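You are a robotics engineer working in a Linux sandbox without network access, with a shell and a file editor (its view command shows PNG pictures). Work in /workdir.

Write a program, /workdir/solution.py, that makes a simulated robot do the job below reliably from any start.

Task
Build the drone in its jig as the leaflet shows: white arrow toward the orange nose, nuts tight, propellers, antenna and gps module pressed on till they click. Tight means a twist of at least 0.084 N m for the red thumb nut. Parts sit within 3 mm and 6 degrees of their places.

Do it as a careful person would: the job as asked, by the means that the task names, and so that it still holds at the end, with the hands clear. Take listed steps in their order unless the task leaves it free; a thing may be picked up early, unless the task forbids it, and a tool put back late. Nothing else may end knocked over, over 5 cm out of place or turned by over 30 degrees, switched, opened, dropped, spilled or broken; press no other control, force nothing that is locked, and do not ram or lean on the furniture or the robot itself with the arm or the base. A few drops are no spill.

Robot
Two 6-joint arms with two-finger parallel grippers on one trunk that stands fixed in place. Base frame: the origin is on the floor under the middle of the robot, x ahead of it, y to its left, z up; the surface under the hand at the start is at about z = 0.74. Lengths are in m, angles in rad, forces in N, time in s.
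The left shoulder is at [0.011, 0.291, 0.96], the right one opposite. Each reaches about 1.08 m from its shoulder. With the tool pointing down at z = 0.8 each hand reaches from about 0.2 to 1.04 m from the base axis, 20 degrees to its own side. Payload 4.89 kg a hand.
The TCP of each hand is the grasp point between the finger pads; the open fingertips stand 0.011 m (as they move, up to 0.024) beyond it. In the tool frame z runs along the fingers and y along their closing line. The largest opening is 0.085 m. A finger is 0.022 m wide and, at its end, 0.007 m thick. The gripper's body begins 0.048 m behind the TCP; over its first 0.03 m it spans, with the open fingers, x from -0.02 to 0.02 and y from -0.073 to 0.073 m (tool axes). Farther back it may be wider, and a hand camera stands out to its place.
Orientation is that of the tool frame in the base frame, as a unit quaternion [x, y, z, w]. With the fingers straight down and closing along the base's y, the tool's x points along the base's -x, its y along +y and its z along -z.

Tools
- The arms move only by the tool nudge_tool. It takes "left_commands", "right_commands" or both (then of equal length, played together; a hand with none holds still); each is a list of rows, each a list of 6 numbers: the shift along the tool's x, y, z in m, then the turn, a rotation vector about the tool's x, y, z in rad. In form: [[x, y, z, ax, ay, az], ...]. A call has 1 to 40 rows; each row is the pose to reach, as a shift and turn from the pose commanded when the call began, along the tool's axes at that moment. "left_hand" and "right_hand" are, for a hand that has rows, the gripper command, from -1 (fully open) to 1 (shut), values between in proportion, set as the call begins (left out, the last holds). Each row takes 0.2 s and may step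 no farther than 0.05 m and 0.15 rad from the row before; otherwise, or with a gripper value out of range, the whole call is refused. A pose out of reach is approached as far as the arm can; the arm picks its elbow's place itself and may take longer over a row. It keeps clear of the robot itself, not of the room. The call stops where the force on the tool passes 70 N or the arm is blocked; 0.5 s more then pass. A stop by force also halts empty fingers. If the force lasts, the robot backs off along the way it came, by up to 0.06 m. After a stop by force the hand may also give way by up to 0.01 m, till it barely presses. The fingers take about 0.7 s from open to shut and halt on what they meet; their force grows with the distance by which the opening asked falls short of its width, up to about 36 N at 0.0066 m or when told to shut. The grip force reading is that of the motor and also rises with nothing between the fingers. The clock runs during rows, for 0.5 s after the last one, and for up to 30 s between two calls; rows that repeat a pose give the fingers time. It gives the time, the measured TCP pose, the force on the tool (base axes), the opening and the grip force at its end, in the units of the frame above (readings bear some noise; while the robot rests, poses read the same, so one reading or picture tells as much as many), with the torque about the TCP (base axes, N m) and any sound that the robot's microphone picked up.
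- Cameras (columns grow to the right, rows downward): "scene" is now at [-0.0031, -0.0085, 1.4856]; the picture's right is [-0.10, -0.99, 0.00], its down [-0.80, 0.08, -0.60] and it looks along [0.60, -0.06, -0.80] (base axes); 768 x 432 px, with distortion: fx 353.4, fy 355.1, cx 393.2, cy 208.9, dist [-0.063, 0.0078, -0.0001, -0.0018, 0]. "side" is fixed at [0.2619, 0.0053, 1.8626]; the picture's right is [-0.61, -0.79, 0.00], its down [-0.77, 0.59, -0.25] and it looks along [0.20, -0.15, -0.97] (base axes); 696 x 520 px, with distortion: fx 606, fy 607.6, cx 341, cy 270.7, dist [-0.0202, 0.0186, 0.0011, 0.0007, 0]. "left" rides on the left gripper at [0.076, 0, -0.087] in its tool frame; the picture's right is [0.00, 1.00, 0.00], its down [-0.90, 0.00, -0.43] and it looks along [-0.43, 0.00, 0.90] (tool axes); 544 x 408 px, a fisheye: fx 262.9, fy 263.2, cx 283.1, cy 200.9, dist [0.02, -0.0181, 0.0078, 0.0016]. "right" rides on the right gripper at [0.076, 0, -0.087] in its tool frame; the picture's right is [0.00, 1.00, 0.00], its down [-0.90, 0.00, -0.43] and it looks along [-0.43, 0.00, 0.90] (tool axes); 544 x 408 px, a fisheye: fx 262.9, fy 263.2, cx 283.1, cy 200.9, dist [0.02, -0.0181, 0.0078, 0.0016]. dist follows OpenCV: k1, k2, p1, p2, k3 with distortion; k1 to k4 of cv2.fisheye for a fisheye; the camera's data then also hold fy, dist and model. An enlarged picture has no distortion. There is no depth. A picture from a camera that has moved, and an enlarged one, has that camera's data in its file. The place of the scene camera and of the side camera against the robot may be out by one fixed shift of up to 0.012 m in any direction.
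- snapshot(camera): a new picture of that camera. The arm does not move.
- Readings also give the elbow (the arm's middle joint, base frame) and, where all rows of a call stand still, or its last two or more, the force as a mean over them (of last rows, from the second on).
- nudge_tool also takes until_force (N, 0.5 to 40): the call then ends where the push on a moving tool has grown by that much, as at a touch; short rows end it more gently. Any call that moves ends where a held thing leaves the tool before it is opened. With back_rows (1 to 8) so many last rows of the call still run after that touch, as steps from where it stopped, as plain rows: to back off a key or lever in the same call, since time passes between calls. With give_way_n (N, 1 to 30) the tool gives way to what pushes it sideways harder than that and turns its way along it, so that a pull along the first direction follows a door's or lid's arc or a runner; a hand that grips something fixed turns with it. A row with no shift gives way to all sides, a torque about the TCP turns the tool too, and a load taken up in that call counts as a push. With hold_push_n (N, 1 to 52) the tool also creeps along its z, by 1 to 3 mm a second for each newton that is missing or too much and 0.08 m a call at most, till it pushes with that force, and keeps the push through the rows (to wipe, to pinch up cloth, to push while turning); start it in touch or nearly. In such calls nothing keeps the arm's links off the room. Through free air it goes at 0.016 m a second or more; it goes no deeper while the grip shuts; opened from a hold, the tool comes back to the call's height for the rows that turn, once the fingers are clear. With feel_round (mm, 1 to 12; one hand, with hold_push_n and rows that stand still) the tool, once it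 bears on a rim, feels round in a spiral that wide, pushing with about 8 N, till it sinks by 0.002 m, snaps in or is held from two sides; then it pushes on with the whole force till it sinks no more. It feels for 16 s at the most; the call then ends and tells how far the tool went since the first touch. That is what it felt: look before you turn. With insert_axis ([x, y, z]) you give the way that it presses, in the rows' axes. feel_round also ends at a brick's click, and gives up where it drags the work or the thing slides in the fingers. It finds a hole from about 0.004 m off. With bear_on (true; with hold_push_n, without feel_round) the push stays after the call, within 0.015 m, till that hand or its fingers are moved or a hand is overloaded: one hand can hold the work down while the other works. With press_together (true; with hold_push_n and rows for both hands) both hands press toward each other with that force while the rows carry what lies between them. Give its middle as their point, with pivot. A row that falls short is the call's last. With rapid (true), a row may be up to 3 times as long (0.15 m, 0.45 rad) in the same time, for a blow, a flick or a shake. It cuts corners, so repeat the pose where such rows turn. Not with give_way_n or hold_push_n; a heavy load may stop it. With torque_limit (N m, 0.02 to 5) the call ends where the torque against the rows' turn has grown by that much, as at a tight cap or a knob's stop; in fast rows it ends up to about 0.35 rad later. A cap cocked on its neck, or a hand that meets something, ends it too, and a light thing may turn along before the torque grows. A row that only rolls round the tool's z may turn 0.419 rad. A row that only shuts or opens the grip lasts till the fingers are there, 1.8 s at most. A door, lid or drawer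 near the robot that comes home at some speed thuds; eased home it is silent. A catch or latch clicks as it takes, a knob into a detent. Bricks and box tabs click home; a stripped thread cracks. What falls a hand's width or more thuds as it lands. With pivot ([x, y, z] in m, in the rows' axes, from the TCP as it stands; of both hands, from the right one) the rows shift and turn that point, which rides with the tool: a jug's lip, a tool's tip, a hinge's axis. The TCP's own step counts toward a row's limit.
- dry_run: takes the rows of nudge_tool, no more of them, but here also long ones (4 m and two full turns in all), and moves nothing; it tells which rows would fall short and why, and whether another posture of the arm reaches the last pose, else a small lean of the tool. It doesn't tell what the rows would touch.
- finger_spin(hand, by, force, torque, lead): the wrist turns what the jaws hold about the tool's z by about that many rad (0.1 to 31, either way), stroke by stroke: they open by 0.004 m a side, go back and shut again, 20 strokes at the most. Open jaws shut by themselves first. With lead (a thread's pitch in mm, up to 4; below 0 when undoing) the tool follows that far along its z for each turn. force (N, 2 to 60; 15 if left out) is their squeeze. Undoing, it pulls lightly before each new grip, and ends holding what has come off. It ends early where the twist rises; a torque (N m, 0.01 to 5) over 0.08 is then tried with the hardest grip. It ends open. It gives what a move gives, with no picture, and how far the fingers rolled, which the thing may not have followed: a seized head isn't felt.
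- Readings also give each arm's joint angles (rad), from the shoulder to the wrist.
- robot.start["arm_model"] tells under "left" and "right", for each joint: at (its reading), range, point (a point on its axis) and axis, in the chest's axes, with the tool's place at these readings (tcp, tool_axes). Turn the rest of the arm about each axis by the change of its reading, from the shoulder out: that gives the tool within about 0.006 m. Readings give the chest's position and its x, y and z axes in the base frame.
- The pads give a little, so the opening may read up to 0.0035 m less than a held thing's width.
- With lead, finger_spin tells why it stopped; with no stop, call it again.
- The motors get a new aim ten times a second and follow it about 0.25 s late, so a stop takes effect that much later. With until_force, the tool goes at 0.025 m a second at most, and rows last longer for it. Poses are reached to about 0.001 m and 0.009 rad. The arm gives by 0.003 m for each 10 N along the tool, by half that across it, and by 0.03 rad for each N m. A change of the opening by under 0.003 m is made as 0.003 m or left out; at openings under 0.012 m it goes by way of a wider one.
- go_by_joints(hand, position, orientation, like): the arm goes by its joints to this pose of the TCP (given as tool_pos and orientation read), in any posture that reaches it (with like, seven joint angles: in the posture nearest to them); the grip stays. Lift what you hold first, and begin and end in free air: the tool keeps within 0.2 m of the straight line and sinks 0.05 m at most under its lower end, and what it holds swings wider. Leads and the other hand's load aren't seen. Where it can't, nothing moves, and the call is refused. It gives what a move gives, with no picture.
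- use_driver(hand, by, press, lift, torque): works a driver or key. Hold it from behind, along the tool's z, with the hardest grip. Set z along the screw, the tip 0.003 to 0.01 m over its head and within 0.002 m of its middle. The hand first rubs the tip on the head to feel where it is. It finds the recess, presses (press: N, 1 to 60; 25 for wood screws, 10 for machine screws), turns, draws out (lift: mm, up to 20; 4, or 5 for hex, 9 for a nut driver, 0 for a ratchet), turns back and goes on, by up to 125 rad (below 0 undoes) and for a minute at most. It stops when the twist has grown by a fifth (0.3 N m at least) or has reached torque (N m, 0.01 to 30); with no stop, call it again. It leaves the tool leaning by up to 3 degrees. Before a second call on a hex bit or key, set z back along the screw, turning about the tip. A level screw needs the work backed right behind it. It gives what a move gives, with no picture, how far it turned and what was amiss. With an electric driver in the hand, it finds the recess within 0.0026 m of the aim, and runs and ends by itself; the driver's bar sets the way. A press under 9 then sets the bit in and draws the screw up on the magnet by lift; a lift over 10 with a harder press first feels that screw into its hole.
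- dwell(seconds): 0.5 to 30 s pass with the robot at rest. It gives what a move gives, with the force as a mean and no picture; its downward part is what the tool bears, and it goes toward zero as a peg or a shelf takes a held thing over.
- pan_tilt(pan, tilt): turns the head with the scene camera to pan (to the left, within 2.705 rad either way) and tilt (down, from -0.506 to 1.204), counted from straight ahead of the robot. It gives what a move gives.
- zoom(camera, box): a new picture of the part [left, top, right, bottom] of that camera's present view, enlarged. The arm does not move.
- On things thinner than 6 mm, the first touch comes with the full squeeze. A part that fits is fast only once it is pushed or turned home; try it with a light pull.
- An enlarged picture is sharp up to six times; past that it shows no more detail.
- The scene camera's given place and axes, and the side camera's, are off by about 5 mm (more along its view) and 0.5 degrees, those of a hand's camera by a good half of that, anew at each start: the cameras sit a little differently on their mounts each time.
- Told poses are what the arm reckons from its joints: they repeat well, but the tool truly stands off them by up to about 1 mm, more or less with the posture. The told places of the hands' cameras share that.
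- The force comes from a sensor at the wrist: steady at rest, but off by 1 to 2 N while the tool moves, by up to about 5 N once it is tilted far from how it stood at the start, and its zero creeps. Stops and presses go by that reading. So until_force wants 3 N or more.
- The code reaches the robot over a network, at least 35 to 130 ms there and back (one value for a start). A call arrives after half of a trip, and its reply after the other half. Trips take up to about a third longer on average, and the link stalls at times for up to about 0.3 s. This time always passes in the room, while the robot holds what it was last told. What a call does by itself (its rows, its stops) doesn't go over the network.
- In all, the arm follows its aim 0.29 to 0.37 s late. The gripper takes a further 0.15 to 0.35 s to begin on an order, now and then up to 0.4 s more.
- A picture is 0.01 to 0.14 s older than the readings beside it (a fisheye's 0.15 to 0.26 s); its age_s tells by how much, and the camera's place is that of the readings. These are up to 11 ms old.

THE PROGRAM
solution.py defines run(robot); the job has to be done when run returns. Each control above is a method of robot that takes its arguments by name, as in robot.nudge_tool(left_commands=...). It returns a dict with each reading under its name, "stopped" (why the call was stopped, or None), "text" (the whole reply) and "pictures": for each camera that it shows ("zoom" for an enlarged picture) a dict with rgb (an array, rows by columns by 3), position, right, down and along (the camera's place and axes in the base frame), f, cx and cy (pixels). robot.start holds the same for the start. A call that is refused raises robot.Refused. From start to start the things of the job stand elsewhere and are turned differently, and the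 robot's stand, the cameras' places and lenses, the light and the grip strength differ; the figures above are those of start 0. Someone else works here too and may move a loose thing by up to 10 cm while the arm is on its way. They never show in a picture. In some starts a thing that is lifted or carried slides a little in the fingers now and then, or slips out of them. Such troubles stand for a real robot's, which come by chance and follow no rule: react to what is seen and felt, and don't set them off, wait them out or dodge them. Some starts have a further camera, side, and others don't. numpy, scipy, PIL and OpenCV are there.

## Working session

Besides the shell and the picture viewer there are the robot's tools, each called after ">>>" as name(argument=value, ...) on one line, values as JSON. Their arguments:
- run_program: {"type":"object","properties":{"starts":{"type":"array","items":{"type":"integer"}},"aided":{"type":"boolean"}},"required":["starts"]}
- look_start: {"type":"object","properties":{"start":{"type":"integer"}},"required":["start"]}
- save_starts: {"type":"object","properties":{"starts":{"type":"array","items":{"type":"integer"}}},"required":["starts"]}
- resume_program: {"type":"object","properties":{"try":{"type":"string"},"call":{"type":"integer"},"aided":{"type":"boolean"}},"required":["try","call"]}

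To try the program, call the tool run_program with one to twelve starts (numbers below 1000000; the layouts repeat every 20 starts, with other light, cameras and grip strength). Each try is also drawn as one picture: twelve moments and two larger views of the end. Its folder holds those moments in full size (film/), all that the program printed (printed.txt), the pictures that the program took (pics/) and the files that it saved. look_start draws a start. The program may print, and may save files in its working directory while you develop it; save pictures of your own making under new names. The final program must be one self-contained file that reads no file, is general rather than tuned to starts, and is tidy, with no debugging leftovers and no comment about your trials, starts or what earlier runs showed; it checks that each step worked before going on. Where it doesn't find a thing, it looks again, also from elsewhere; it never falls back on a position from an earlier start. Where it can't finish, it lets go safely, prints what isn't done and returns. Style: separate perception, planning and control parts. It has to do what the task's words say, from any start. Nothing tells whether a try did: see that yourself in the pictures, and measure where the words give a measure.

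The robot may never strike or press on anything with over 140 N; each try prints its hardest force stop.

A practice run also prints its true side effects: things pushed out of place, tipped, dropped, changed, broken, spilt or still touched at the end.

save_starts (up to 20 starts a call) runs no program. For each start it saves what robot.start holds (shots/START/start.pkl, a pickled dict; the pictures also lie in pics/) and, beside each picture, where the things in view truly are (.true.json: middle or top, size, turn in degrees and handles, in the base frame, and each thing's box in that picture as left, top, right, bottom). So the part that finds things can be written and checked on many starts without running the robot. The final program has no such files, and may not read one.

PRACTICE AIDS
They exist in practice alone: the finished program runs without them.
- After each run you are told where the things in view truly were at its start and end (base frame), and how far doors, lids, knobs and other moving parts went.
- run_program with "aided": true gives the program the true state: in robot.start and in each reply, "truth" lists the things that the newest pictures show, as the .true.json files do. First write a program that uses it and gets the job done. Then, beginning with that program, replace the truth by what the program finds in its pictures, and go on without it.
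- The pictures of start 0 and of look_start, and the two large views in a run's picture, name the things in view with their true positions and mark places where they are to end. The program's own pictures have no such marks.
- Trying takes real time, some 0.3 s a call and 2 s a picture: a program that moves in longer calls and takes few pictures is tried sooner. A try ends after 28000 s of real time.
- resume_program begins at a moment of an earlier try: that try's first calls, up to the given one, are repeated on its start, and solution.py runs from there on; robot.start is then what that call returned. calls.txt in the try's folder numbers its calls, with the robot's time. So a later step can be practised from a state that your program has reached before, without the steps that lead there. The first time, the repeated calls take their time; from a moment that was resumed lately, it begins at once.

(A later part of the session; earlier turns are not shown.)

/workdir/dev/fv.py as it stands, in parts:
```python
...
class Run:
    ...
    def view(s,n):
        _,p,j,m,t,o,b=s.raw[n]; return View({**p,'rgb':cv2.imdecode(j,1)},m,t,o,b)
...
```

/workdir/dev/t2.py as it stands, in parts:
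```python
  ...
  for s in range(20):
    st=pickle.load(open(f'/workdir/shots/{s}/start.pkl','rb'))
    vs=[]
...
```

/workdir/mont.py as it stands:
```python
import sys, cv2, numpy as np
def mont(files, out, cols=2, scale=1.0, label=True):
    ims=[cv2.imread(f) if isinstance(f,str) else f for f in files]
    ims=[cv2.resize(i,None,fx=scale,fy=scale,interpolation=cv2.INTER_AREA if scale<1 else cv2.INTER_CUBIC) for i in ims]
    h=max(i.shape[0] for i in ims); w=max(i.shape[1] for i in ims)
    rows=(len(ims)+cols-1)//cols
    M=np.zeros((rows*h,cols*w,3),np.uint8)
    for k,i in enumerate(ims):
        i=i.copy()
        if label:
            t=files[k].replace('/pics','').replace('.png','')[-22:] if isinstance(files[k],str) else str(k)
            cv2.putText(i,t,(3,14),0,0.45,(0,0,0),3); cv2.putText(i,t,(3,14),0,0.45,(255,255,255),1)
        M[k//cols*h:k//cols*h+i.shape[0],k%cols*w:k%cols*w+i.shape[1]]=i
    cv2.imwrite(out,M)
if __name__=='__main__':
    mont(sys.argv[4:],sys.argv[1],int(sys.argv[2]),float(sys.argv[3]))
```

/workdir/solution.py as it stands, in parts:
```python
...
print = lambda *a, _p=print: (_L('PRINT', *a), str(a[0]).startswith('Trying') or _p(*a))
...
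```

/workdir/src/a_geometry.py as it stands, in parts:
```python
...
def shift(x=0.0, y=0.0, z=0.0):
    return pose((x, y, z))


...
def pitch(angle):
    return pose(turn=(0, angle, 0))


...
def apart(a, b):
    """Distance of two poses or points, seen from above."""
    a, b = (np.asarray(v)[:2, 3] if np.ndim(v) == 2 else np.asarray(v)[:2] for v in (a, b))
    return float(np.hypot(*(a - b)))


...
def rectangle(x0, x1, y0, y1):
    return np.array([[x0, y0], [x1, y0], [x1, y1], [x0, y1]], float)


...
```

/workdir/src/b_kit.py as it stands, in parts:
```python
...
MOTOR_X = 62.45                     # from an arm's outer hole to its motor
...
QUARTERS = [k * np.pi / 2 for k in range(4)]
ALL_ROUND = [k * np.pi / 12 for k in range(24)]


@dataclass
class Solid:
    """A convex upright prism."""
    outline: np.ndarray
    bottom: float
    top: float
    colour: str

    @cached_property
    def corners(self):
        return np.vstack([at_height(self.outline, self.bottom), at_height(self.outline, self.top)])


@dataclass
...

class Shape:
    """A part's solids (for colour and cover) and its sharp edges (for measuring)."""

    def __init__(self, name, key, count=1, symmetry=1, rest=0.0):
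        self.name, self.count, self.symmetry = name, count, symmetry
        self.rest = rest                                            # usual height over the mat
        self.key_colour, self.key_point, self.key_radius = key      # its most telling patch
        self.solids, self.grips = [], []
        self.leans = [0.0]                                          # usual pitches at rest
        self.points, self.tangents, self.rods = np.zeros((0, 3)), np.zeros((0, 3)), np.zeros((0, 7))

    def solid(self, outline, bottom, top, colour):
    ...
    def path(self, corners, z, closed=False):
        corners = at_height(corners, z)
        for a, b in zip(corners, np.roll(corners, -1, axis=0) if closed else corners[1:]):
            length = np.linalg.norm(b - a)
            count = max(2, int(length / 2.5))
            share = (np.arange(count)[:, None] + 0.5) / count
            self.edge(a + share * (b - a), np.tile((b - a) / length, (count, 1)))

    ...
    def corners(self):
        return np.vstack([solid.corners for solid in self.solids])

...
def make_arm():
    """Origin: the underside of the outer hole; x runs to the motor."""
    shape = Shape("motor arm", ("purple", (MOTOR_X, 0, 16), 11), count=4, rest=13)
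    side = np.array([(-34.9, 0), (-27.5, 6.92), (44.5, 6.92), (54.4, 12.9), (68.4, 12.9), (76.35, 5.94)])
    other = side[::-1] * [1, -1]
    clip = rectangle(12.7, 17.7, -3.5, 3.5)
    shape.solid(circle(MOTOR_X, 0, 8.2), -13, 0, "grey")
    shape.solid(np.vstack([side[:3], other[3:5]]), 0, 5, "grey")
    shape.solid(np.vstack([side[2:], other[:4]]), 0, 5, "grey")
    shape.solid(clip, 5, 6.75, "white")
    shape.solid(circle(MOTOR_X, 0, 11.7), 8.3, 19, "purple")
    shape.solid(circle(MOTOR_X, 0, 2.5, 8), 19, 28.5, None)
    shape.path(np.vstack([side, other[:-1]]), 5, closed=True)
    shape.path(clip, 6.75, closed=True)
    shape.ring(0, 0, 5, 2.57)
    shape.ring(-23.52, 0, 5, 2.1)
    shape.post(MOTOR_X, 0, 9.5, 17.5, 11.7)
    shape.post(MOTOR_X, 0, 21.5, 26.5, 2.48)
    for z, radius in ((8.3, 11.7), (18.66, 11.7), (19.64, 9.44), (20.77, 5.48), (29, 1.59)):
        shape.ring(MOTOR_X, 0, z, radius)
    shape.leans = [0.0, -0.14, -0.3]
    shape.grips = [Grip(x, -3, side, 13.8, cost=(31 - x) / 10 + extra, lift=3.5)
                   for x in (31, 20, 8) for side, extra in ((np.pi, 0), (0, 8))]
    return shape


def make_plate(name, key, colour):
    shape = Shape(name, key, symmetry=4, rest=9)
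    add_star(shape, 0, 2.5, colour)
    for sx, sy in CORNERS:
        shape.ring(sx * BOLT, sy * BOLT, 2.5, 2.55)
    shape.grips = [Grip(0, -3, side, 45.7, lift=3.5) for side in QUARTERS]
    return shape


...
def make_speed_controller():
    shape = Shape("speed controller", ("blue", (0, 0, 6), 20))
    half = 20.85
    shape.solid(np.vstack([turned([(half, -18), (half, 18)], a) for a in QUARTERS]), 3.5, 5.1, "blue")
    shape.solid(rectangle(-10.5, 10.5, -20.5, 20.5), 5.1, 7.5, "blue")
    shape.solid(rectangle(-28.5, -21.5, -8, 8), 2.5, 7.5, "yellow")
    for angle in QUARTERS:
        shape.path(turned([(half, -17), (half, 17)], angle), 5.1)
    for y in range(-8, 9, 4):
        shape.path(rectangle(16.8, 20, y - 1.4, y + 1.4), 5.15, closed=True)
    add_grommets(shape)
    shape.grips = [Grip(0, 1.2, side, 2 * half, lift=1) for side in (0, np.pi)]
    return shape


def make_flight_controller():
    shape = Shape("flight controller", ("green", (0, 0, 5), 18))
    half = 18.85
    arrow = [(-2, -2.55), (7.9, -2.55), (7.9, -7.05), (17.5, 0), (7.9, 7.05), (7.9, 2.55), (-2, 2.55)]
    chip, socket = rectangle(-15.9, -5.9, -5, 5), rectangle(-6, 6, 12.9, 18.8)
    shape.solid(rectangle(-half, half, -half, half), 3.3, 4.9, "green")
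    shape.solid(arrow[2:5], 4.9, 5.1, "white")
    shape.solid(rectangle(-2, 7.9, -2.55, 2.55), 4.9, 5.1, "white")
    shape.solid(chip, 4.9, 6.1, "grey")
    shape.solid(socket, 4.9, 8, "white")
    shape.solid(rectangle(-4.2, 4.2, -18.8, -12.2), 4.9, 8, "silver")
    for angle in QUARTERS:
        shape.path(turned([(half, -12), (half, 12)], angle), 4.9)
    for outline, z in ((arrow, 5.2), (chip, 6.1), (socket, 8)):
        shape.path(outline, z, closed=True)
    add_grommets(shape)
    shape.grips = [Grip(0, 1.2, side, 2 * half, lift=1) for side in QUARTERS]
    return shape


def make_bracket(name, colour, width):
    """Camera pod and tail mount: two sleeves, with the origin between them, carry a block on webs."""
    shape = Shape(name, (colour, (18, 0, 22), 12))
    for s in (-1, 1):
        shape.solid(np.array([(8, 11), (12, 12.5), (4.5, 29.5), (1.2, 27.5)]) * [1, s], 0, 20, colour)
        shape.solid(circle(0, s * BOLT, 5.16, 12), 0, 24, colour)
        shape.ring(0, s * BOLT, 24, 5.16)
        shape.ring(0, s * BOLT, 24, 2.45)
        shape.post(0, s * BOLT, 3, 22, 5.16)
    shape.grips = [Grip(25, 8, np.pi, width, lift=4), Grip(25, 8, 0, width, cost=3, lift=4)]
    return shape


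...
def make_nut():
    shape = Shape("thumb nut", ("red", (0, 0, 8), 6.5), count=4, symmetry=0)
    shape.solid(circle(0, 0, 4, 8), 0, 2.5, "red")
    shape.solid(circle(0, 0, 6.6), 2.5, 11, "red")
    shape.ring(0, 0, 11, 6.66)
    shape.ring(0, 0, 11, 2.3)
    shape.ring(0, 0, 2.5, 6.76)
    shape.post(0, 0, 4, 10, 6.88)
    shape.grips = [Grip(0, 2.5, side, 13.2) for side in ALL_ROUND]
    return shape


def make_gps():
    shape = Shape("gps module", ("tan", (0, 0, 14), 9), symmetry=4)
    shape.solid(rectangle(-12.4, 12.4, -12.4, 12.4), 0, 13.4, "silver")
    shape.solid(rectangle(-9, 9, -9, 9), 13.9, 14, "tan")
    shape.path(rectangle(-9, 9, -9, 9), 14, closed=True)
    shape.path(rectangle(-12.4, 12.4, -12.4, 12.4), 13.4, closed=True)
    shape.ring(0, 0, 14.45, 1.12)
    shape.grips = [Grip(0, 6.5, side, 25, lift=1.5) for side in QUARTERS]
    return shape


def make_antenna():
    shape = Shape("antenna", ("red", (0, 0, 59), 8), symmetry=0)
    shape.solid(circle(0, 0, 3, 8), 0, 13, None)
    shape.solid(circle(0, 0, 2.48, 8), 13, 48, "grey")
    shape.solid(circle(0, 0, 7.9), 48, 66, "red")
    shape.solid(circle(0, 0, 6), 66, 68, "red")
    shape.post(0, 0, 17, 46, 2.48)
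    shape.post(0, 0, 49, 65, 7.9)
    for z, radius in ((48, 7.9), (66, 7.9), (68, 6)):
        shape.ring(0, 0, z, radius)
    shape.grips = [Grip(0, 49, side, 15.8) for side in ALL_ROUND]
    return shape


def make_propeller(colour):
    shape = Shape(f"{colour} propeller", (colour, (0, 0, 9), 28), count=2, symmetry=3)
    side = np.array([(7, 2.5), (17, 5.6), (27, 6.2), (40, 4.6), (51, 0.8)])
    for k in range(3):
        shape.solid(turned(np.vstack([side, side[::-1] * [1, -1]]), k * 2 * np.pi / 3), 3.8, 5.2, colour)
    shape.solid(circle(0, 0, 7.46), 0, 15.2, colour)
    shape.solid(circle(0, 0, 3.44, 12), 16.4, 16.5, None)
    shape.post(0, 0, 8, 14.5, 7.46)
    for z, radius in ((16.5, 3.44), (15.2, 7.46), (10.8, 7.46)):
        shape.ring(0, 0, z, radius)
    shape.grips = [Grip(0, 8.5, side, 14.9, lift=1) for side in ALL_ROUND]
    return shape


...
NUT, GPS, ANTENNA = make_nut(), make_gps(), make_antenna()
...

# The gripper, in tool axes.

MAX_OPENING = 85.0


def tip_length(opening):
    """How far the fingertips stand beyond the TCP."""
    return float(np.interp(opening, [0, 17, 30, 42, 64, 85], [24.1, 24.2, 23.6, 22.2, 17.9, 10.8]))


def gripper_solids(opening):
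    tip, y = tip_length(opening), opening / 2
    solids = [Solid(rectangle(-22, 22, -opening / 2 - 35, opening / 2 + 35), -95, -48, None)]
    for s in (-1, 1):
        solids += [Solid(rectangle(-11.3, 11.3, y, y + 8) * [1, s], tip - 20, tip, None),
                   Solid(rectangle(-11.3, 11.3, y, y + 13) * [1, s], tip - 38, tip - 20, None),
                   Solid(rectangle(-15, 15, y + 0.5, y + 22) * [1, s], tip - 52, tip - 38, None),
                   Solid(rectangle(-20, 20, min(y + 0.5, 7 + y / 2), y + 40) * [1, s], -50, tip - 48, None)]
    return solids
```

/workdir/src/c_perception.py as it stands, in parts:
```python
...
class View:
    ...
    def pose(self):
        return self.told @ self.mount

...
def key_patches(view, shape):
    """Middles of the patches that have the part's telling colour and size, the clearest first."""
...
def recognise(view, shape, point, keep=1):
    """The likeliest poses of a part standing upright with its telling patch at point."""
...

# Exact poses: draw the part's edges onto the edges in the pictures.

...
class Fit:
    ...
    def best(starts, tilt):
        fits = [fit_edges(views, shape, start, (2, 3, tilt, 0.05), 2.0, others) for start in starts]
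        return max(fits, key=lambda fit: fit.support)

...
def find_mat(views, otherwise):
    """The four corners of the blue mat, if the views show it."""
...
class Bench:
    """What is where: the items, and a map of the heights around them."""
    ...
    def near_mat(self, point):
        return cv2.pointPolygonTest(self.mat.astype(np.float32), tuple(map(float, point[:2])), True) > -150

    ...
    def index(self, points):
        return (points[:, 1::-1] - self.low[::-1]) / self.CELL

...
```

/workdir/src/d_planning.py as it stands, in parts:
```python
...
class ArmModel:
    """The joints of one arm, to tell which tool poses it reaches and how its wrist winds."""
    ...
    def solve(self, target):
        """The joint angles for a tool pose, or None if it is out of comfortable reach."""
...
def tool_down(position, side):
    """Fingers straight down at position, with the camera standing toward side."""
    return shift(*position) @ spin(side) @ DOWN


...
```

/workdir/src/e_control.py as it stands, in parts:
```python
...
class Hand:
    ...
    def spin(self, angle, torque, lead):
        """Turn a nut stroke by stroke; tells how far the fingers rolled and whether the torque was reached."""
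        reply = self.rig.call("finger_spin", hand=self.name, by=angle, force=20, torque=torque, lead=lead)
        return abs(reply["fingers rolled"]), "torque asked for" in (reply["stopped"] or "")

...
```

View /tmp/a.png

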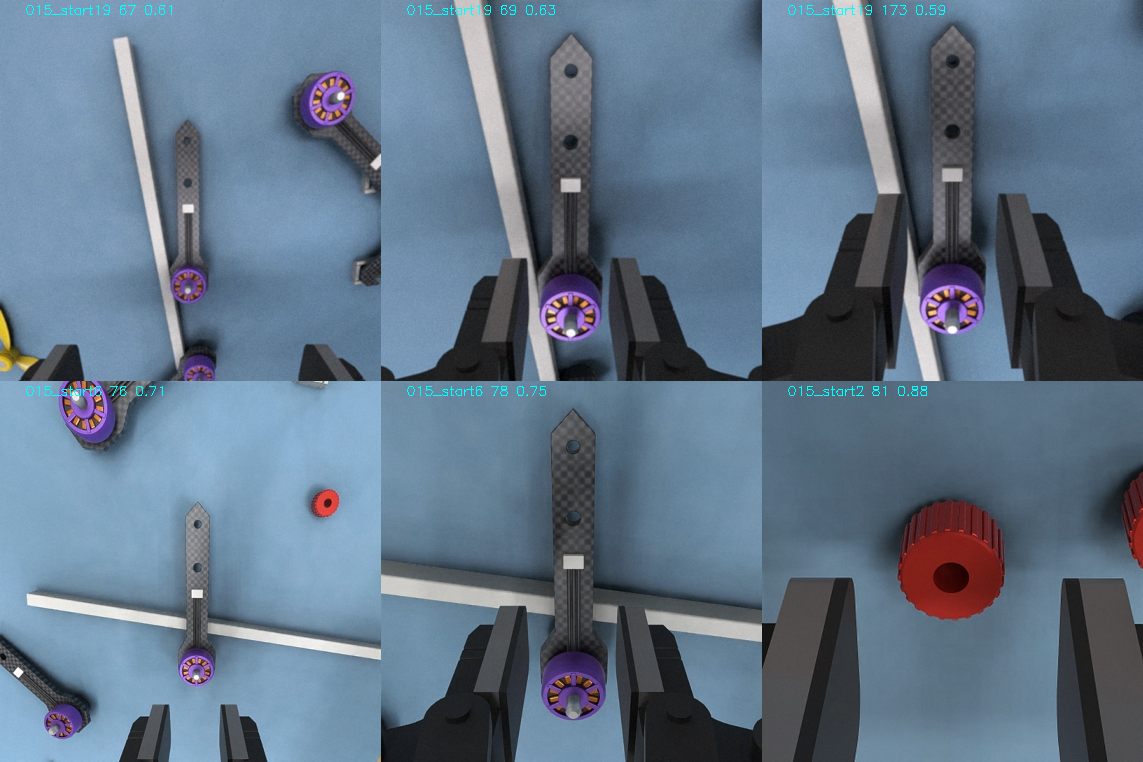

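```bash
cd /workdir/dev
ls ../shots/1 ../shots/1/pics; python3 - <<'E'
import json
d=json.load(open('/workdir/shots/1/pics/000_scene.true.json'))
print(str(d)[:900])
E
python3 - <<'E'
from lib import *
ims=[]
for s in (1,4,7,8,9,11):
    st=pickle.load(open(f'/workdir/shots/{s}/start.pkl','rb'))
    im=st['pictures']['scene']['rgb'][60:330,170:650,::-1].copy(); cv2.putText(im,str(s),(5,20),0,0.7,(0,255,255),2); ims.append(im)
mont(ims,'/tmp/a.png',3,label=False)
E
```

```text
../shots/1:
pics
start.pkl

../shots/1/pics:
000_left.json
000_left.png
000_left.true.json
000_right.json
000_right.png
000_right.true.json
000_scene.json
000_scene.png
000_scene.true.json
000_side.json
000_side.png
000_side.true.json
{'time_s': 0.0, 'things': [{'name': 'motor arm', 'centre': [0.716, 0.011, 0.766], 'size': [0.112, 0.026, 0.042], 'yaw': -6.0, 'tilt': 8, 'foot_top_z': [0.737, 0.795], 'box': [354, 200, 365, 238]}, {'name': 'motor arm', 'centre': [0.745, 0.138, 0.771], 'size': [0.112, 0.026, 0.042], 'yaw': 90.0, 'tilt': 0, 'foot_top_z': [0.75, 0.792], 'box': [289, 208, 332, 221]}, {'name': 'motor arm', 'centre': [0.799, 0.188, 0.766], 'size': [0.112, 0.026, 0.042], 'yaw': -89.0, 'tilt': 8, 'foot_top_z': [0.737, 0.795], 'box': [274, 193, 314, 208]}, {'name': 'motor arm', 'centre': [0.915, 0.169, 0.766], 'size': [0.112, 0.026, 0.042], 'yaw': 156.0, 'tilt': 8, 'foot_top_z': [0.737, 0.795], 'box': [291, 166, 312, 188]}, {'name': 'silver clamp plate', 'centre': [0.91, -0.25, 0.76], 'size': [0.08, 0.08, 0.002], 'yaw': -90.0, 'tilt': 0, 'foot_top_z': [0.759, 0.761], 'box': [426, 158, 457, 177]}, {'name': 'blue s
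```

View /tmp/a.png

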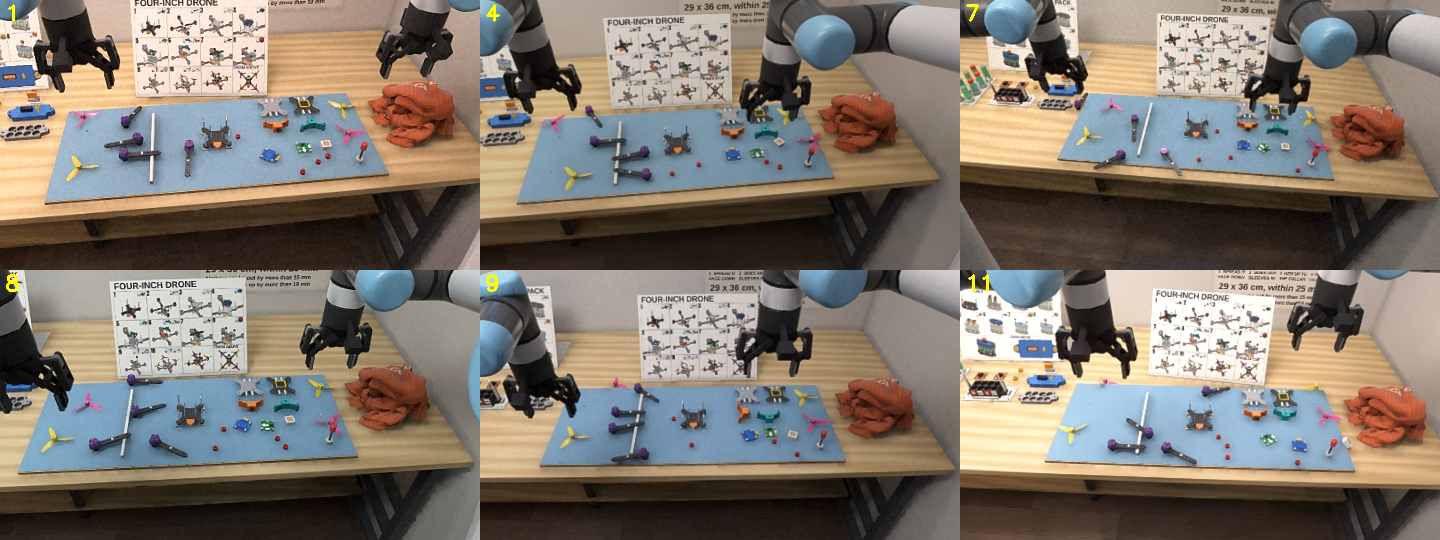

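```bash
cd /workdir/dev; cat > reach.py <<'E'
from lib import *
for s in range(20):
    st=pickle.load(open(f'/workdir/shots/{s}/start.pkl','rb'))
    th=json.load(open(f'/workdir/shots/{s}/pics/000_scene.true.json'))['things']
    arms=[ArmModel(st,n) for n in ('left','right')]
    cl=[t for t in th if 'clamp' in t['name']]
    o=[]
    for t in th:
        c=np.array(t['centre'])*1000
        r=''.join(n for n,a in zip('LR',arms) if a.solve(tool_down((c[0],c[1],c[2]+25),np.pi)) is not None)
        flag=(t['tilt']>12) or c[2]<753 or not r
        if flag: o.append(f"{t['name'].split()[-1][:6]}({c[0]:.0f},{c[1]:.0f},{c[2]:.0f} t{t['tilt']} {r or '--'})")
    xs=[t['centre'][0]*1000 for t in th]
    print(s,'sh',arms[0].points[0].round(),'x %.0f..%.0f'%(min(xs),max(xs)),'clamp',cl[0]['centre'][:2] if cl else None,cl[0]['yaw'] if cl else None,len(th),' '.join(o))
print([t['name'] for t in th])
E
python3 reach.py
```

```text
0 sh [ 60. 420. 960.] x 425..710 clamp [0.71, -0.3] -90.0 16 arm(425,32,762 t21 LR)
1 sh [ 60. 420. 960.] x 645..915 clamp [0.91, -0.25] -90.0 16 
2 sh [ 60. 420. 960.] x 549..810 clamp [0.81, -0.1] -90.0 16 
3 sh [ 60. 420. 960.] x 542..810 clamp [0.81, -0.25] -90.0 16 
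4 sh [ 60. 420. 960.] x 668..951 clamp [0.91, -0.2] -90.0 16 
5 sh [ 60. 420. 960.] x 480..838 clamp [0.76, -0.1] -90.0 16 arm(480,263,762 t24 LR) module(838,-249,747 t0 R)
6 sh [ 60. 420. 960.] x 537..821 clamp [0.81, -0.2] -90.0 16 arm(537,89,762 t14 LR)
7 sh [ 60. 420. 960.] x 621..922 clamp [0.91, -0.15] -90.0 16 arm(621,296,762 t15 LR) arm(633,98,762 t18 LR)
8 sh [ 60. 420. 960.] x 658..953 clamp [0.91, -0.15] -90.0 16 arm(953,170,766 t8 --)
9 sh [ 60. 420. 960.] x 638..915 clamp [0.91, -0.15] -90.0 16 
10 sh [ 60. 420. 960.] x 544..810 clamp [0.81, -0.25] -90.0 16 module(599,-529,747 t0 R)
11 sh [ 60. 420. 960.] x 588..887 clamp [0.86, -0.2] -90.0 16 module(670,-463,755 t37 R)
12 sh [ 60. 420. 960.] x 635..910 clamp [0.91, -0.2] -90.0 16 
13 sh [ 60. 420. 960.] x 480..760 clamp [0.76, -0.3] -90.0 16 arm(480,54,763 t25 LR)
14 sh [ 60. 420. 960.] x 654..925 clamp [0.91, -0.15] -90.0 16 
15 sh [ 60. 420. 960.] x 607..876 clamp [0.86, -0.1] -90.0 16 
16 sh [ 60. 420. 960.] x 470..710 clamp [0.71, -0.2] -90.0 16 
17 sh [ 60. 420. 960.] x 539..816 clamp [0.81, -0.25] -90.0 16 
18 sh [ 60. 420. 960.] x 537..810 clamp [0.81, -0.15] -90.0 16 module(720,-427,747 t0 R)
19 sh [ 60. 420. 960.] x 494..844 clamp [0.76, -0.2] -90.0 16 contro(844,-334,744 t0 R)
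['motor arm', 'motor arm', 'motor arm', 'motor arm', 'silver clamp plate', 'blue speed controller', 'green flight controller', 'orange camera pod', 'teal tail mount', 'top plate', 'red thumb nut', 'red thumb nut', 'red thumb nut', 'red thumb nut', 'white gps module', 'push-in antenna']
```

```bash
cd /workdir/dev; grep -E "^\[(12[4-7]|14[01]|15[12])\]" ../runs/015_start2/log.txt | grep -v "fit best" | cut -c1-190; grep -E "^\[(38[3-9]|39[0-6])\]" ../runs/015_start3/log.txt | grep -v "fit best" | cut -c1-170; python3 - <<'E'
from fv import *
for r,a,b in (('015_2',126,153),('015_3',104,126),('015_3',380,400),('015_5',270,292),('015_11',225,245)):
    R=Run(r); print(r,[n for n in R.raw if a<=n<=b])
E
```

```text
[124] t194 l set_fingers<take r1 {'left_hand': 1.0} -> (565.0,336.5,780.1 y46.4 l8.1) F[-0.1, 0.5, 1.3] w13.9 
[124]    plan Grip(x=31, tips=-3, side=3.141592653589793, width=13.8, cost=0.0, lift=3.5) lift 0.0 cost 9.3
[125] t195 l follow<bring r3  -> (565.1,336.4,801.6 y46.4 l8.1) F[-0.9, 0.2, -1.3] w13.9 
[126] t197 l follow<travel r14  -> (589.2,241.7,814.7 y45.5 l5.3) F[0.4, -0.2, 0.4] w0.0 STOP row 6 (left hand): the held thing left the tool
[126] MISHAP the left hand was stopped: stopped in row 6 (left hand): the held thing left the tool; the commanded pose is now the measured one
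[126] PRINT Trying again: the left hand was stopped: stopped in row 6 (left hand): the held thing left the tool; the commanded pose is now the measured one.
[127] t198 l follow<free_hands r3  -> (590.6,246.6,848.7 y45.7 l5.3) F[-1.0, -0.1, -0.7] w0.0 
[140] t218 l follow<travel r12  -> (607.7,225.1,875.3 y52.7 l0.3) F[-0.7, 0.8, 0.4] w84.7 
[141] MISHAP no motor arm is within reach
[141] PRINT Trying again: no motor arm is within reach.
[151] t234 l follow<travel r12  -> (607.8,225.4,873.8 y47.6 l0.3) F[-0.9, 0.6, -0.3] w84.7 
[152] MISHAP no motor arm is within reach
[152] PRINT Trying again: no motor arm is within reach.
[383] t574 l follow<travel r10  -> (604.9,309.9,1049.5 y179.8 l0.4) F[0.7, -0.1, 0.9] w23.6 
[384] t576 r follow<travel r10  -> (917.8,-464.7,868.0 y177.1 l0.2) F[-0.4, -0.5, 0.2] w23.6 
[385] MISHAP no yellow propeller is within reach
[385] PRINT Trying again: no yellow propeller is within reach.
[386] t579 r follow<free_hands r3  -> (917.5,-464.9,903.1 y177.3 l0.3) F[0.0, -0.3, -0.6] w23.6 
[387] t581 r follow<travel r9 {'right_hand': -1.0} -> (684.6,-319.6,1089.0 y-179.9 l0.2) F[-0.1, -0.2, -0.5] w85.3 
[390] t584 r follow<travel r7  -> (605.0,-449.6,1049.6 y179.7 l0.3) F[-0.5, 0.1, -0.2] w85.3 
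[391] t586 l follow<travel r7 {'left_hand': -1.0} -> (685.5,179.7,1090.1 y-179.7 l0.3) F[0.7, 0.2, 0.3] w85.3 
[393] === yellow propeller right at (623.7,32.6,750.0 y72.1 l0.0) cost 5.2 cpu 21 real 1269
[394] t588 l follow<travel r7  -> (605.3,310.9,1049.7 y180.0 l0.3) F[-0.1, 0.1, 0.2] w85.3 
[395] t592 r follow<travel r12  -> (636.9,77.5,867.4 y-107.8 l0.3) F[-0.4, -0.8, 0.4] w85.3 
[396] MISHAP the yellow propeller isn't where it was seen
[396] PRINT Trying again: the yellow propeller isn't where it was seen.
015_2 [129, 131, 133, 134, 137, 138, 141, 144, 145, 148, 149, 152]
015_3 [109, 111, 113, 114, 117, 118, 120, 122]
015_3 [382, 385, 388, 389, 392, 393, 396, 399, 400]
015_5 [270, 272, 278, 281, 284, 285, 288, 289, 291]
015_11 [229, 235, 236, 239, 240, 243]
```

```bash
cd /workdir/dev; K=0.62 C=4 python3 fv.py 015_2 141p 208p 015_3 111p 385 015_5 284p 285p 015_11 235p 236p 2>&1 | tail -3
```

```text
(no output)
```

View /tmp/a.png

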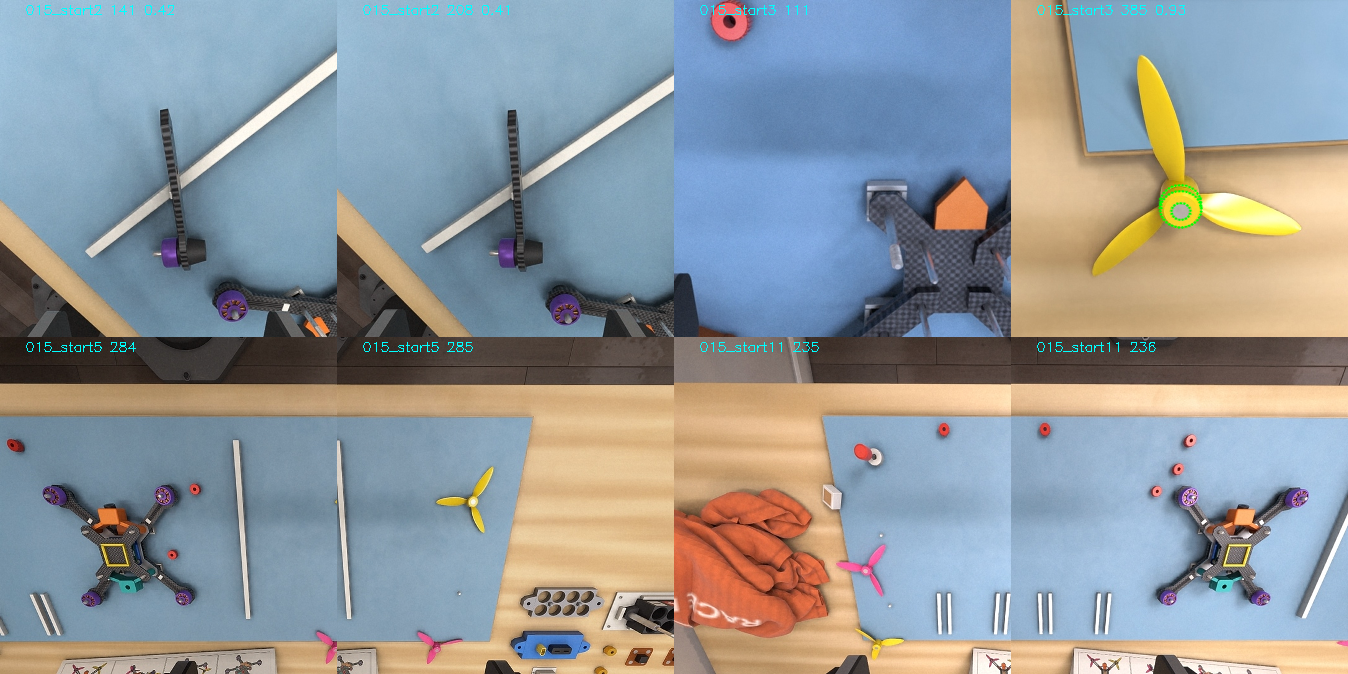

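```bash
cd /workdir/dev
python3 - <<'E'
from lib import *
np.set_printoptions(suppress=True,precision=3,linewidth=150)
st=pickle.load(open('/workdir/shots/1/start.pkl','rb'))
for n in ('left','right'):
    a=ArmModel(st,n); print(np.c_[a.at,a.range,a.points,a.axes]); print(a.tool[:3])
E
python3 - <<'E'
from fv import *
import collections
S=collections.defaultdict(list)
for s in (2,3,5,6,10,11,19):
    R=Run(f'015_{s}'); best={}
    for f in R.fits:
        k=(f['n'],f['shape'],f['who'].split('<')[0],len(f['views']))
        if f['support']>best.get(k,-1): best[k]=f['support']
    for k,v in best.items(): S[(k[1],k[2],k[3])].append(v)
for k in sorted(S):
    v=np.sort(S[k])
    if k[1] in('best','locate_held','mount'): print(k[0][:12].ljust(12),k[1][:8].ljust(8),k[2],len(v),np.round(v[:4],2),round(np.median(v),2))
E
```

```text
[[   0.151   -2.967    2.967   59.932  420.024  960.       0.       0.      -1.   ]
 [   0.308   -1.658    1.955   39.187  283.616  960.       0.15     0.989    0.   ]
 [   0.       0.       0.      39.187  283.616  960.       0.       0.       0.   ]
 [   1.415    0.035    2.862  186.043  393.774 1365.1      0.15     0.989    0.   ]
 [   1.723   -1.152    4.765  569.166  335.628 1305.8     -0.15    -0.989    0.   ]
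 [   1.571   -2.967    2.967  550.116  210.02  1305.8      0.989   -0.15     0.   ]
 [   0.151   -3.054    3.054  649.022  195.06  1205.9     -0.      -0.       1.   ]]
[[  -1.      -0.       0.     649.122]
 [  -0.       1.       0.     195.16 ]
 [  -0.001    0.      -1.    1063.8  ]]
[[  -0.306   -2.967    2.967   60.268 -419.976  960.       0.       0.       1.   ]
 [   0.245   -1.658    1.955  101.815 -288.359  960.       0.301    0.954    0.   ]
 [   0.       0.       0.     101.815 -288.359  960.       0.       0.       0.   ]
 [   1.558    0.035    2.862  160.678 -444.336 1372.3      0.301    0.954    0.   ]
 [   1.804   -1.152    4.765  524.424 -559.39  1282.1     -0.301   -0.954    0.   ]
 [   1.571   -2.967    2.967  562.675 -438.275 1282.1     -0.954    0.301   -0.001]
 [  -0.306   -3.054    3.054  658.087 -468.437 1182.2      0.001    0.      -1.   ]]
[[  -1.       0.       0.001  658.287]
 [   0.       1.       0.    -468.437]
 [  -0.001    0.      -1.    1040.1  ]]
antenna      best     1 2 [0.87 0.92] 0.89
antenna      best     2 2 [0.64 0.91] 0.78
antenna      locate_h 1 3 [0.79 0.86 0.88] 0.86
antenna      mount    1 2 [0.92 0.93] 0.92
camera pod   best     1 5 [0.74 0.76 0.81 0.85] 0.81
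camera pod   best     2 5 [0.71 0.77 0.79 0.82] 0.79
camera pod   locate_h 1 7 [0.65 0.7  0.71 0.72] 0.72
camera pod   mount    1 5 [0.75 0.86 0.86 0.87] 0.86
clamp plate  best     1 5 [0.69 0.75 0.79 0.8 ] 0.79
clamp plate  best     2 5 [0.69 0.69 0.71 0.75] 0.71
clamp plate  locate_h 1 10 [0.77 0.8  0.8  0.81] 0.81
clamp plate  mount    1 5 [0.84 0.85 0.86 0.87] 0.86
flight contr best     1 5 [0.91 0.97 0.99 1.  ] 0.99
flight contr best     2 5 [0.72 0.82 0.94 0.98] 0.94
flight contr locate_h 1 8 [0.86 0.88 0.89 0.89] 0.9
flight contr mount    1 5 [0.95 0.97 0.97 0.98] 0.97
gps module   best     1 13 [0.12 0.12 0.12 0.16] 0.22
gps module   best     2 2 [0.78 0.84] 0.81
gps module   locate_h 1 3 [0.89 0.9  0.9 ] 0.9
gps module   mount    1 2 [1. 1.] 1.0
motor arm    best     1 51 [0.41 0.42 0.42 0.42] 0.65
motor arm    best     2 42 [0.5  0.51 0.53 0.54] 0.7
motor arm    locate_h 1 62 [0.7  0.71 0.71 0.72] 0.78
motor arm    mount    1 26 [0.76 0.77 0.77 0.8 ] 0.83
pink propell best     1 4 [0.86 0.9  0.91 0.97] 0.9
pink propell best     2 4 [0.87 0.9  0.9  0.9 ] 0.9
pink propell locate_h 1 4 [0.75 0.77 0.8  0.83] 0.78
pink propell mount    1 4 [0.95 0.96 0.99 1.  ] 0.97
speed contro best     1 7 [0.8  0.86 0.87 0.9 ] 0.9
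speed contro best     2 7 [0.85 0.86 0.86 0.91] 0.91
speed contro locate_h 1 6 [0.91 0.93 0.94 0.95] 0.95
speed contro mount    1 5 [0.92 0.96 0.96 0.98] 0.96
tail mount   best     1 5 [0.72 0.79 0.87 0.88] 0.87
tail mount   best     2 5 [0.73 0.8  0.8  0.84] 0.8
tail mount   locate_h 1 5 [0.83 0.85 0.86 0.95] 0.86
tail mount   mount    1 5 [0.87 0.88 0.94 0.94] 0.94
thumb nut    best     1 11 [0.79 0.8  0.8  0.83] 0.83
thumb nut    best     2 10 [0.58 0.66 0.83 0.84] 0.84
top plate    best     1 5 [0.7  0.75 0.76 0.79] 0.76
top plate    best     2 5 [0.66 0.68 0.72 0.75] 0.72
top plate    locate_h 1 10 [0.81 0.82 0.83 0.83] 0.84
top plate    mount    1 5 [0.86 0.87 0.88 0.88] 0.88
yellow prope best     1 8 [0.83 0.89 0.91 0.91] 0.91
yellow prope best     2 4 [0.75 0.9  0.91 1.  ] 0.91
yellow prope locate_h 1 3 [0.73 0.84 0.87] 0.84
yellow prope mount    1 3 [0.96 0.98 0.99] 0.98
```

```bash
cd /workdir; ls runs/015_start6/film | head -20; python3 - <<'E'
import cv2,glob
fs=sorted(glob.glob('/workdir/runs/015_start6/film/*.png'))
print([cv2.imread(f).shape for f in fs[:3]])
import sys; sys.path.insert(0,'/workdir')
from mont import mont
mont([cv2.imread(fs[i]) for i in (3,9)],'/tmp/a.png',2,label=False)
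E
```

```text
00_0s.png
01_24s.png
02_60s.png
03_88s.png
04_116s.png
05_164s.png
06_206s.png
07_290s.png
08_362s.png
09_450s.png
10_617s.png
11_680s.png
[(400, 640, 3), (400, 640, 3), (400, 640, 3)]
```

View /tmp/a.png

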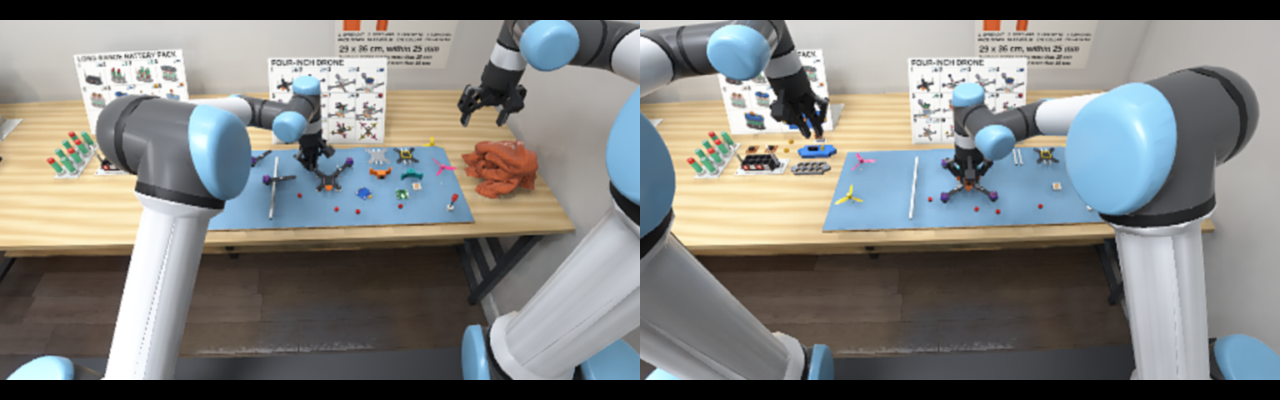

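```bash
cd /workdir; mkdir -p old/v015; cp src/*.py old/v015/; python3 - <<'E'
import re
p='src/b_kit.py'; s=open(p).read()
def rep(a,b,n=1):
    global s
    assert s.count(a)>=1,a
    if n==1: assert s.count(a)==1,a
    s=s.replace(a,b)
# move the gripper up
g=s[s.index('\n\n# The gripper, in tool axes.'):]
s=s.replace(g,'')
old=s[s.index('@dataclass\nclass Grip:'):s.index('class Shape:')]
rep(old,'''def tip_length(opening):
    """How far the fingertips stand beyond the TCP."""
    return float(np.interp(opening, [0, 17, 30, 42, 64, 85], [24.1, 24.2, 23.6, 22.2, 17.9, 10.8]))


def gripper_solids(opening):
    """The fingers and the gripper's body, in tool axes."""
    tip, y = tip_length(opening), opening / 2
    solids = [Solid(rectangle(-22, 22, -opening / 2 - 35, opening / 2 + 35), -95, -48, None)]
    for s in (-1, 1):
        solids += [Solid(rectangle(-11.3, 11.3, y, y + 8) * [1, s], tip - 20, tip, None),
                   Solid(rectangle(-11.3, 11.3, y, y + 13) * [1, s], tip - 38, tip - 20, None),
                   Solid(rectangle(-15, 15, y + 0.5, y + 22) * [1, s], tip - 52, tip - 38, None),
                   Solid(rectangle(-20, 20, min(y + 0.5, 7 + y / 2), y + 40) * [1, s], -50, tip - 48, None)]
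    return solids


def tool_down(position, side):
    """Fingers straight down at position, with the camera standing toward side."""
    return shift(*position) @ spin(side) @ pose(turn=(np.pi, 0, 0))


@dataclass
class Grip:
    """A way to take a part."""
    tool: np.ndarray    # in the part's axes
    width: float
    lean: float         # of the hand against the part's axis, toward its camera
    cost: float
    lift: float         # how much higher the fingers may stay if something is in the way


def grips(tips, width, sides, leans=LEANS, cost=0.0, lift=2.0, rise=0.0):
    """Grips with the middle between the fingertips at tips; leaning fingers rise to spare their corners."""
    return [Grip(shift(*tips) @ tool_down((0, 0, rise * abs(np.sin(angle))), side) @ pitch(-angle)
                 @ shift(z=-tip_length(width)), width, angle, cost + 9 * abs(angle), lift + 4 * abs(angle))
            for side in sides for angle in leans]


''')
rep('''ALL_ROUND = [k * np.pi / 12 for k in range(24)]
''','''ALL_ROUND = [k * np.pi / 12 for k in range(24)]
MAX_OPENING = 85.0
LEANS = (0.0, 0.15, -0.15, 0.3, -0.3)       # of the hand, to reach far or to pass something
STEEP = (0.55, -1.0)                        # to set up a part that lies on its side
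''')
rep('''        self.leans = [0.0]                                          # usual pitches at rest
''','''        self.leans = [0.0]                                          # usual pitches at rest
        self.mounting_lean = 0.3                                    # the most with which the hand can mount it
''')
rep('''    shape.grips = [Grip(x, -3, side, 13.8, cost=(31 - x) / 10 + extra, lift=3.5)
                   for x in (31, 20, 8) for side, extra in ((np.pi, 0), (0, 8))]
''','''    for x, width, cost in ((31, 13.8, 0), (20, 13.8, 1), (8, 13.8, 2), (61.4, 25.8, 4), (-12, 13.8, 8)):
        for toward, extra in ((np.pi, 0), (0, 8)):
            shape.grips += grips((x, 0, -3), width, [toward], cost=cost + extra, lift=4)
    for s in (-1, 1):
        shape.grips += grips((MOTOR_X, -1.5 * s, 12.5), 23.4, [s * np.pi / 2], STEEP[:1], lift=0)
        shape.grips += grips((MOTOR_X, 4 * s, 16.3), 23.4, [s * np.pi / 2], STEEP[1:], lift=0)
''')
rep('''    shape.grips = [Grip(0, -3, side, 45.7, lift=3.5) for side in QUARTERS]''','''    shape.grips = grips((0, 0, -3), 45.7, QUARTERS, LEANS + STEEP, lift=3.5)''')
rep('''    shape.grips = [Grip(0, 1.2, side, 2 * half, lift=1) for side in (0, np.pi)]''','''    shape.grips = grips((0, 0, 1.2), 2 * half, (0, np.pi), LEANS + STEEP, lift=1)''')
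rep('''    shape.grips = [Grip(0, 1.2, side, 2 * half, lift=1) for side in QUARTERS]''','''    shape.grips = grips((0, 0, 1.2), 2 * half, QUARTERS, LEANS + STEEP, lift=1)''')
rep('''    shape.grips = [Grip(25, 8, np.pi, width, lift=4), Grip(25, 8, 0, width, cost=3, lift=4)]
''','''    for side, cost in ((np.pi, 0), (0, 3)):
        for angle in LEANS + STEEP:
            shape.grips += grips((25 + 10 * min(abs(angle), 0.5), 0, 8), width, [side], [angle], cost, lift=4, rise=4)
''')
rep('''    shape.grips = [Grip(0, 2.5, side, 13.2) for side in ALL_ROUND]
''','''    shape.grips, shape.mounting_lean = grips((0, 0, 2.5), 13.2, ALL_ROUND, LEANS + STEEP, rise=3.5), 0.0
''')
rep('''    shape.grips = [Grip(0, 6.5, side, 25, lift=1.5) for side in QUARTERS]''','''    shape.grips = grips((0, 0, 6.5), 25, QUARTERS, LEANS + STEEP, lift=1.5, rise=4)''')
rep('''    shape.grips = [Grip(0, 49, side, 15.8) for side in ALL_ROUND]
''','''    shape.grips, shape.mounting_lean = grips((0, 0, 49), 15.8, ALL_ROUND, LEANS + STEEP, rise=4), 1.0
''')
rep('''    shape.grips = [Grip(0, 8.5, side, 14.9, lift=1) for side in ALL_ROUND]
''','''    shape.grips, shape.mounting_lean = grips((0, 0, 8.5), 14.9, ALL_ROUND, lift=1, rise=9), 0.15
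''')
rep('''    @cached_property
    def radius(self):
        return np.linalg.norm(self.corners - self.middle, axis=1).max()
''','''    @cached_property
    def stubby(self):
        """Whether its edges lie too close together to show a slight tilt."""
        return np.ptp(np.vstack([self.points, self.rods[:, :3]]), axis=0).max() < 20
''')
rep('''Shape("gps module", ("tan", (0, 0, 14), 9), symmetry=4)''','''Shape("gps module", ("white", (0, 0, 12), 13), symmetry=4)''')
rep('''0, 13.4, "silver")''','''0, 13.4, "white")''')
open(p,'w').write(s.rstrip('\n')+'\n')
E
cd dev; cat > gps.py <<'E'
from fv import *
import sys
for s in (0,2,3,5,6,10,11,19):
    R=Run(f'015_{s}' if s else '010_0')
    th=json.load(open(f'/workdir/shots/{s}/pics/000_scene.true.json'))['things']
    g=np.array([t['centre'] for t in th if 'gps' in t['name']][0])*1000
    vs=[R.view(n) for n in sorted(R.raw)[:4]]
    mat=find_mat(vs,None); b=Bench(mat); out=[]
    for v in vs:
        pts=[(k,p) for k,p in key_patches(v,GPS) if b.near_mat(p)]
        for i,(k,p) in enumerate(pts[:14]):
            l,pl=recognise(v,GPS,p)[0]; out.append((round(l,2),i,round(float(k),2),'T' if apart(p,g)<25 else tuple(p[:2].round().astype(int).tolist())))
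    out.sort(key=lambda o:-o[0]); print(s,out[:5],[o for o in out[5:] if o[3]=='T'])
E
python3 gps.py
```

```text
Traceback (most recent call last):
  File "/workdir/dev/gps.py", line 8, in <module>
    mat=find_mat(vs,None); b=Bench(mat); out=[]
                             ~~~~~^^^^^
  File "/workdir/src/c_perception.py", line 460, in __init__
    self.low = mat.min(axis=0) - 240
               ^^^^^^^
AttributeError: 'NoneType' object has no attribute 'min'
```

```bash
cd /workdir/dev; python3 - <<'E'
from fv import *
R=Run('010_0'); print(sorted(R.raw)[:12]); R=Run('015_2'); print(sorted(R.raw)[:12])
E
sed -i 's/for s in (0,2,3,5,6,10,11,19)/for s in (1,2,3,4,5,6,7,8,9,10,11,19)/' gps.py; python3 gps.py
```

```text
[187, 189, 195, 202, 204, 206, 212, 214, 217, 219, 221, 223]
[3, 4, 7, 8, 10, 12, 14, 16, 19, 21, 23, 25]
1 [(np.float64(0.9), 4, 0.18, 'T'), (np.float64(0.89), 10, 0.17, 'T'), (np.float64(0.38), 3, 0.34, (885, 422)), (np.float64(0.35), 0, 0.44, (1013, -225)), (np.float64(0.35), 3, 0.35, (1037, -227))] []
2 [(np.float64(0.89), 5, 0.18, 'T'), (np.float64(0.53), 10, 0.18, 'T'), (np.float64(0.39), 2, 0.34, (786, 581)), (np.float64(0.38), 8, 0.23, (919, -97)), (np.float64(0.38), 3, 0.22, (917, -95))] []
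3 [(np.float64(0.89), 4, 0.19, 'T'), (np.float64(0.41), 3, 0.35, (909, -158)), (np.float64(0.39), 0, 0.37, (918, -237)), (np.float64(0.36), 3, 0.34, (784, 424)), (np.float64(0.36), 4, 0.35, (933, -240))] []Traceback (most recent call last):
  File "/workdir/dev/gps.py", line 4, in <module>
    R=Run(f'015_{s}' if s else '010_0')
  File "/workdir/dev/fv.py", line 14, in __init__
    s.d=rundir(r); s.raw={e[0]:e for e in loadall(s.d+'/views.pkl')}; s.fits=loadall(s.d+'/fits.pkl')
                                                                             ~~~~~~~^^^^^^^^^^^^^^^^^
  File "/workdir/dev/fv.py", line 7, in loadall
    with open(p,'rb') as f:
         ~~~~^^^^^^^^
FileNotFoundError: [Errno 2] No such file or directory: '/workdir/runs/015_start4/fits.pkl'
```

```bash
cd /workdir/dev; sed -i 's/^    out=\[\]$/    out=[]\n    if not os.path.exists(p): return out/' fv.py; sed -i 's/out.append((round(l,2)/out.append((round(float(l),2)/; s/pts\[:14\]/pts[:24]/; s/out\[:5\]/out[:3]/; s/out\[5:\]/out[3:]/; s/print(s,/print(s,len(out),/' gps.py; time python3 gps.py
```

```text
1 87 [(0.9, 4, 0.18, 'T'), (0.89, 10, 0.17, 'T'), (0.38, 3, 0.34, (885, 422))] []
2 86 [(0.89, 5, 0.18, 'T'), (0.53, 10, 0.18, 'T'), (0.39, 2, 0.34, (786, 581))] []
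3 91 [(0.89, 4, 0.19, 'T'), (0.68, 16, 0.17, 'T'), (0.41, 3, 0.35, (909, -158))] []
4 91 [(0.83, 3, 0.25, 'T'), (0.83, 10, 0.21, 'T'), (0.39, 2, 0.34, (881, 472))] []
5 86 [(0.42, 2, 0.32, (737, 572)), (0.35, 2, 0.41, (886, -104)), (0.35, 3, 0.41, (874, -10))] [(0.34, 4, 0.16, 'T'), (0.34, 13, 0.14, 'T')]
6 91 [(0.84, 9, 0.21, 'T'), (0.83, 4, 0.22, 'T'), (0.39, 2, 0.34, (786, 470))] []
7 91 [(0.88, 5, 0.19, 'T'), (0.88, 10, 0.17, 'T'), (0.41, 2, 0.34, (889, 531))] []
8 88 [(0.84, 5, 0.21, 'T'), (0.83, 12, 0.2, 'T'), (0.39, 3, 0.34, (884, 524))] []
9 91 [(0.9, 5, 0.17, 'T'), (0.88, 10, 0.14, 'T'), (0.39, 2, 0.34, (888, 527))] []
10 86 [(0.44, 0, 0.48, (939, -220)), (0.42, 4, 0.19, 'T'), (0.41, 3, 0.27, (939, 82))] []
11 91 [(0.45, 0, 0.41, 'T'), (0.39, 8, 0.23, (836, 470)), (0.36, 12, 0.16, (943, -184))] []
19 94 [(0.85, 7, 0.22, 'T'), (0.83, 3, 0.22, 'T'), (0.38, 2, 0.34, (736, 471))] []
real	0m12.486s
user	0m14.166s
sys	0m0.104s
```

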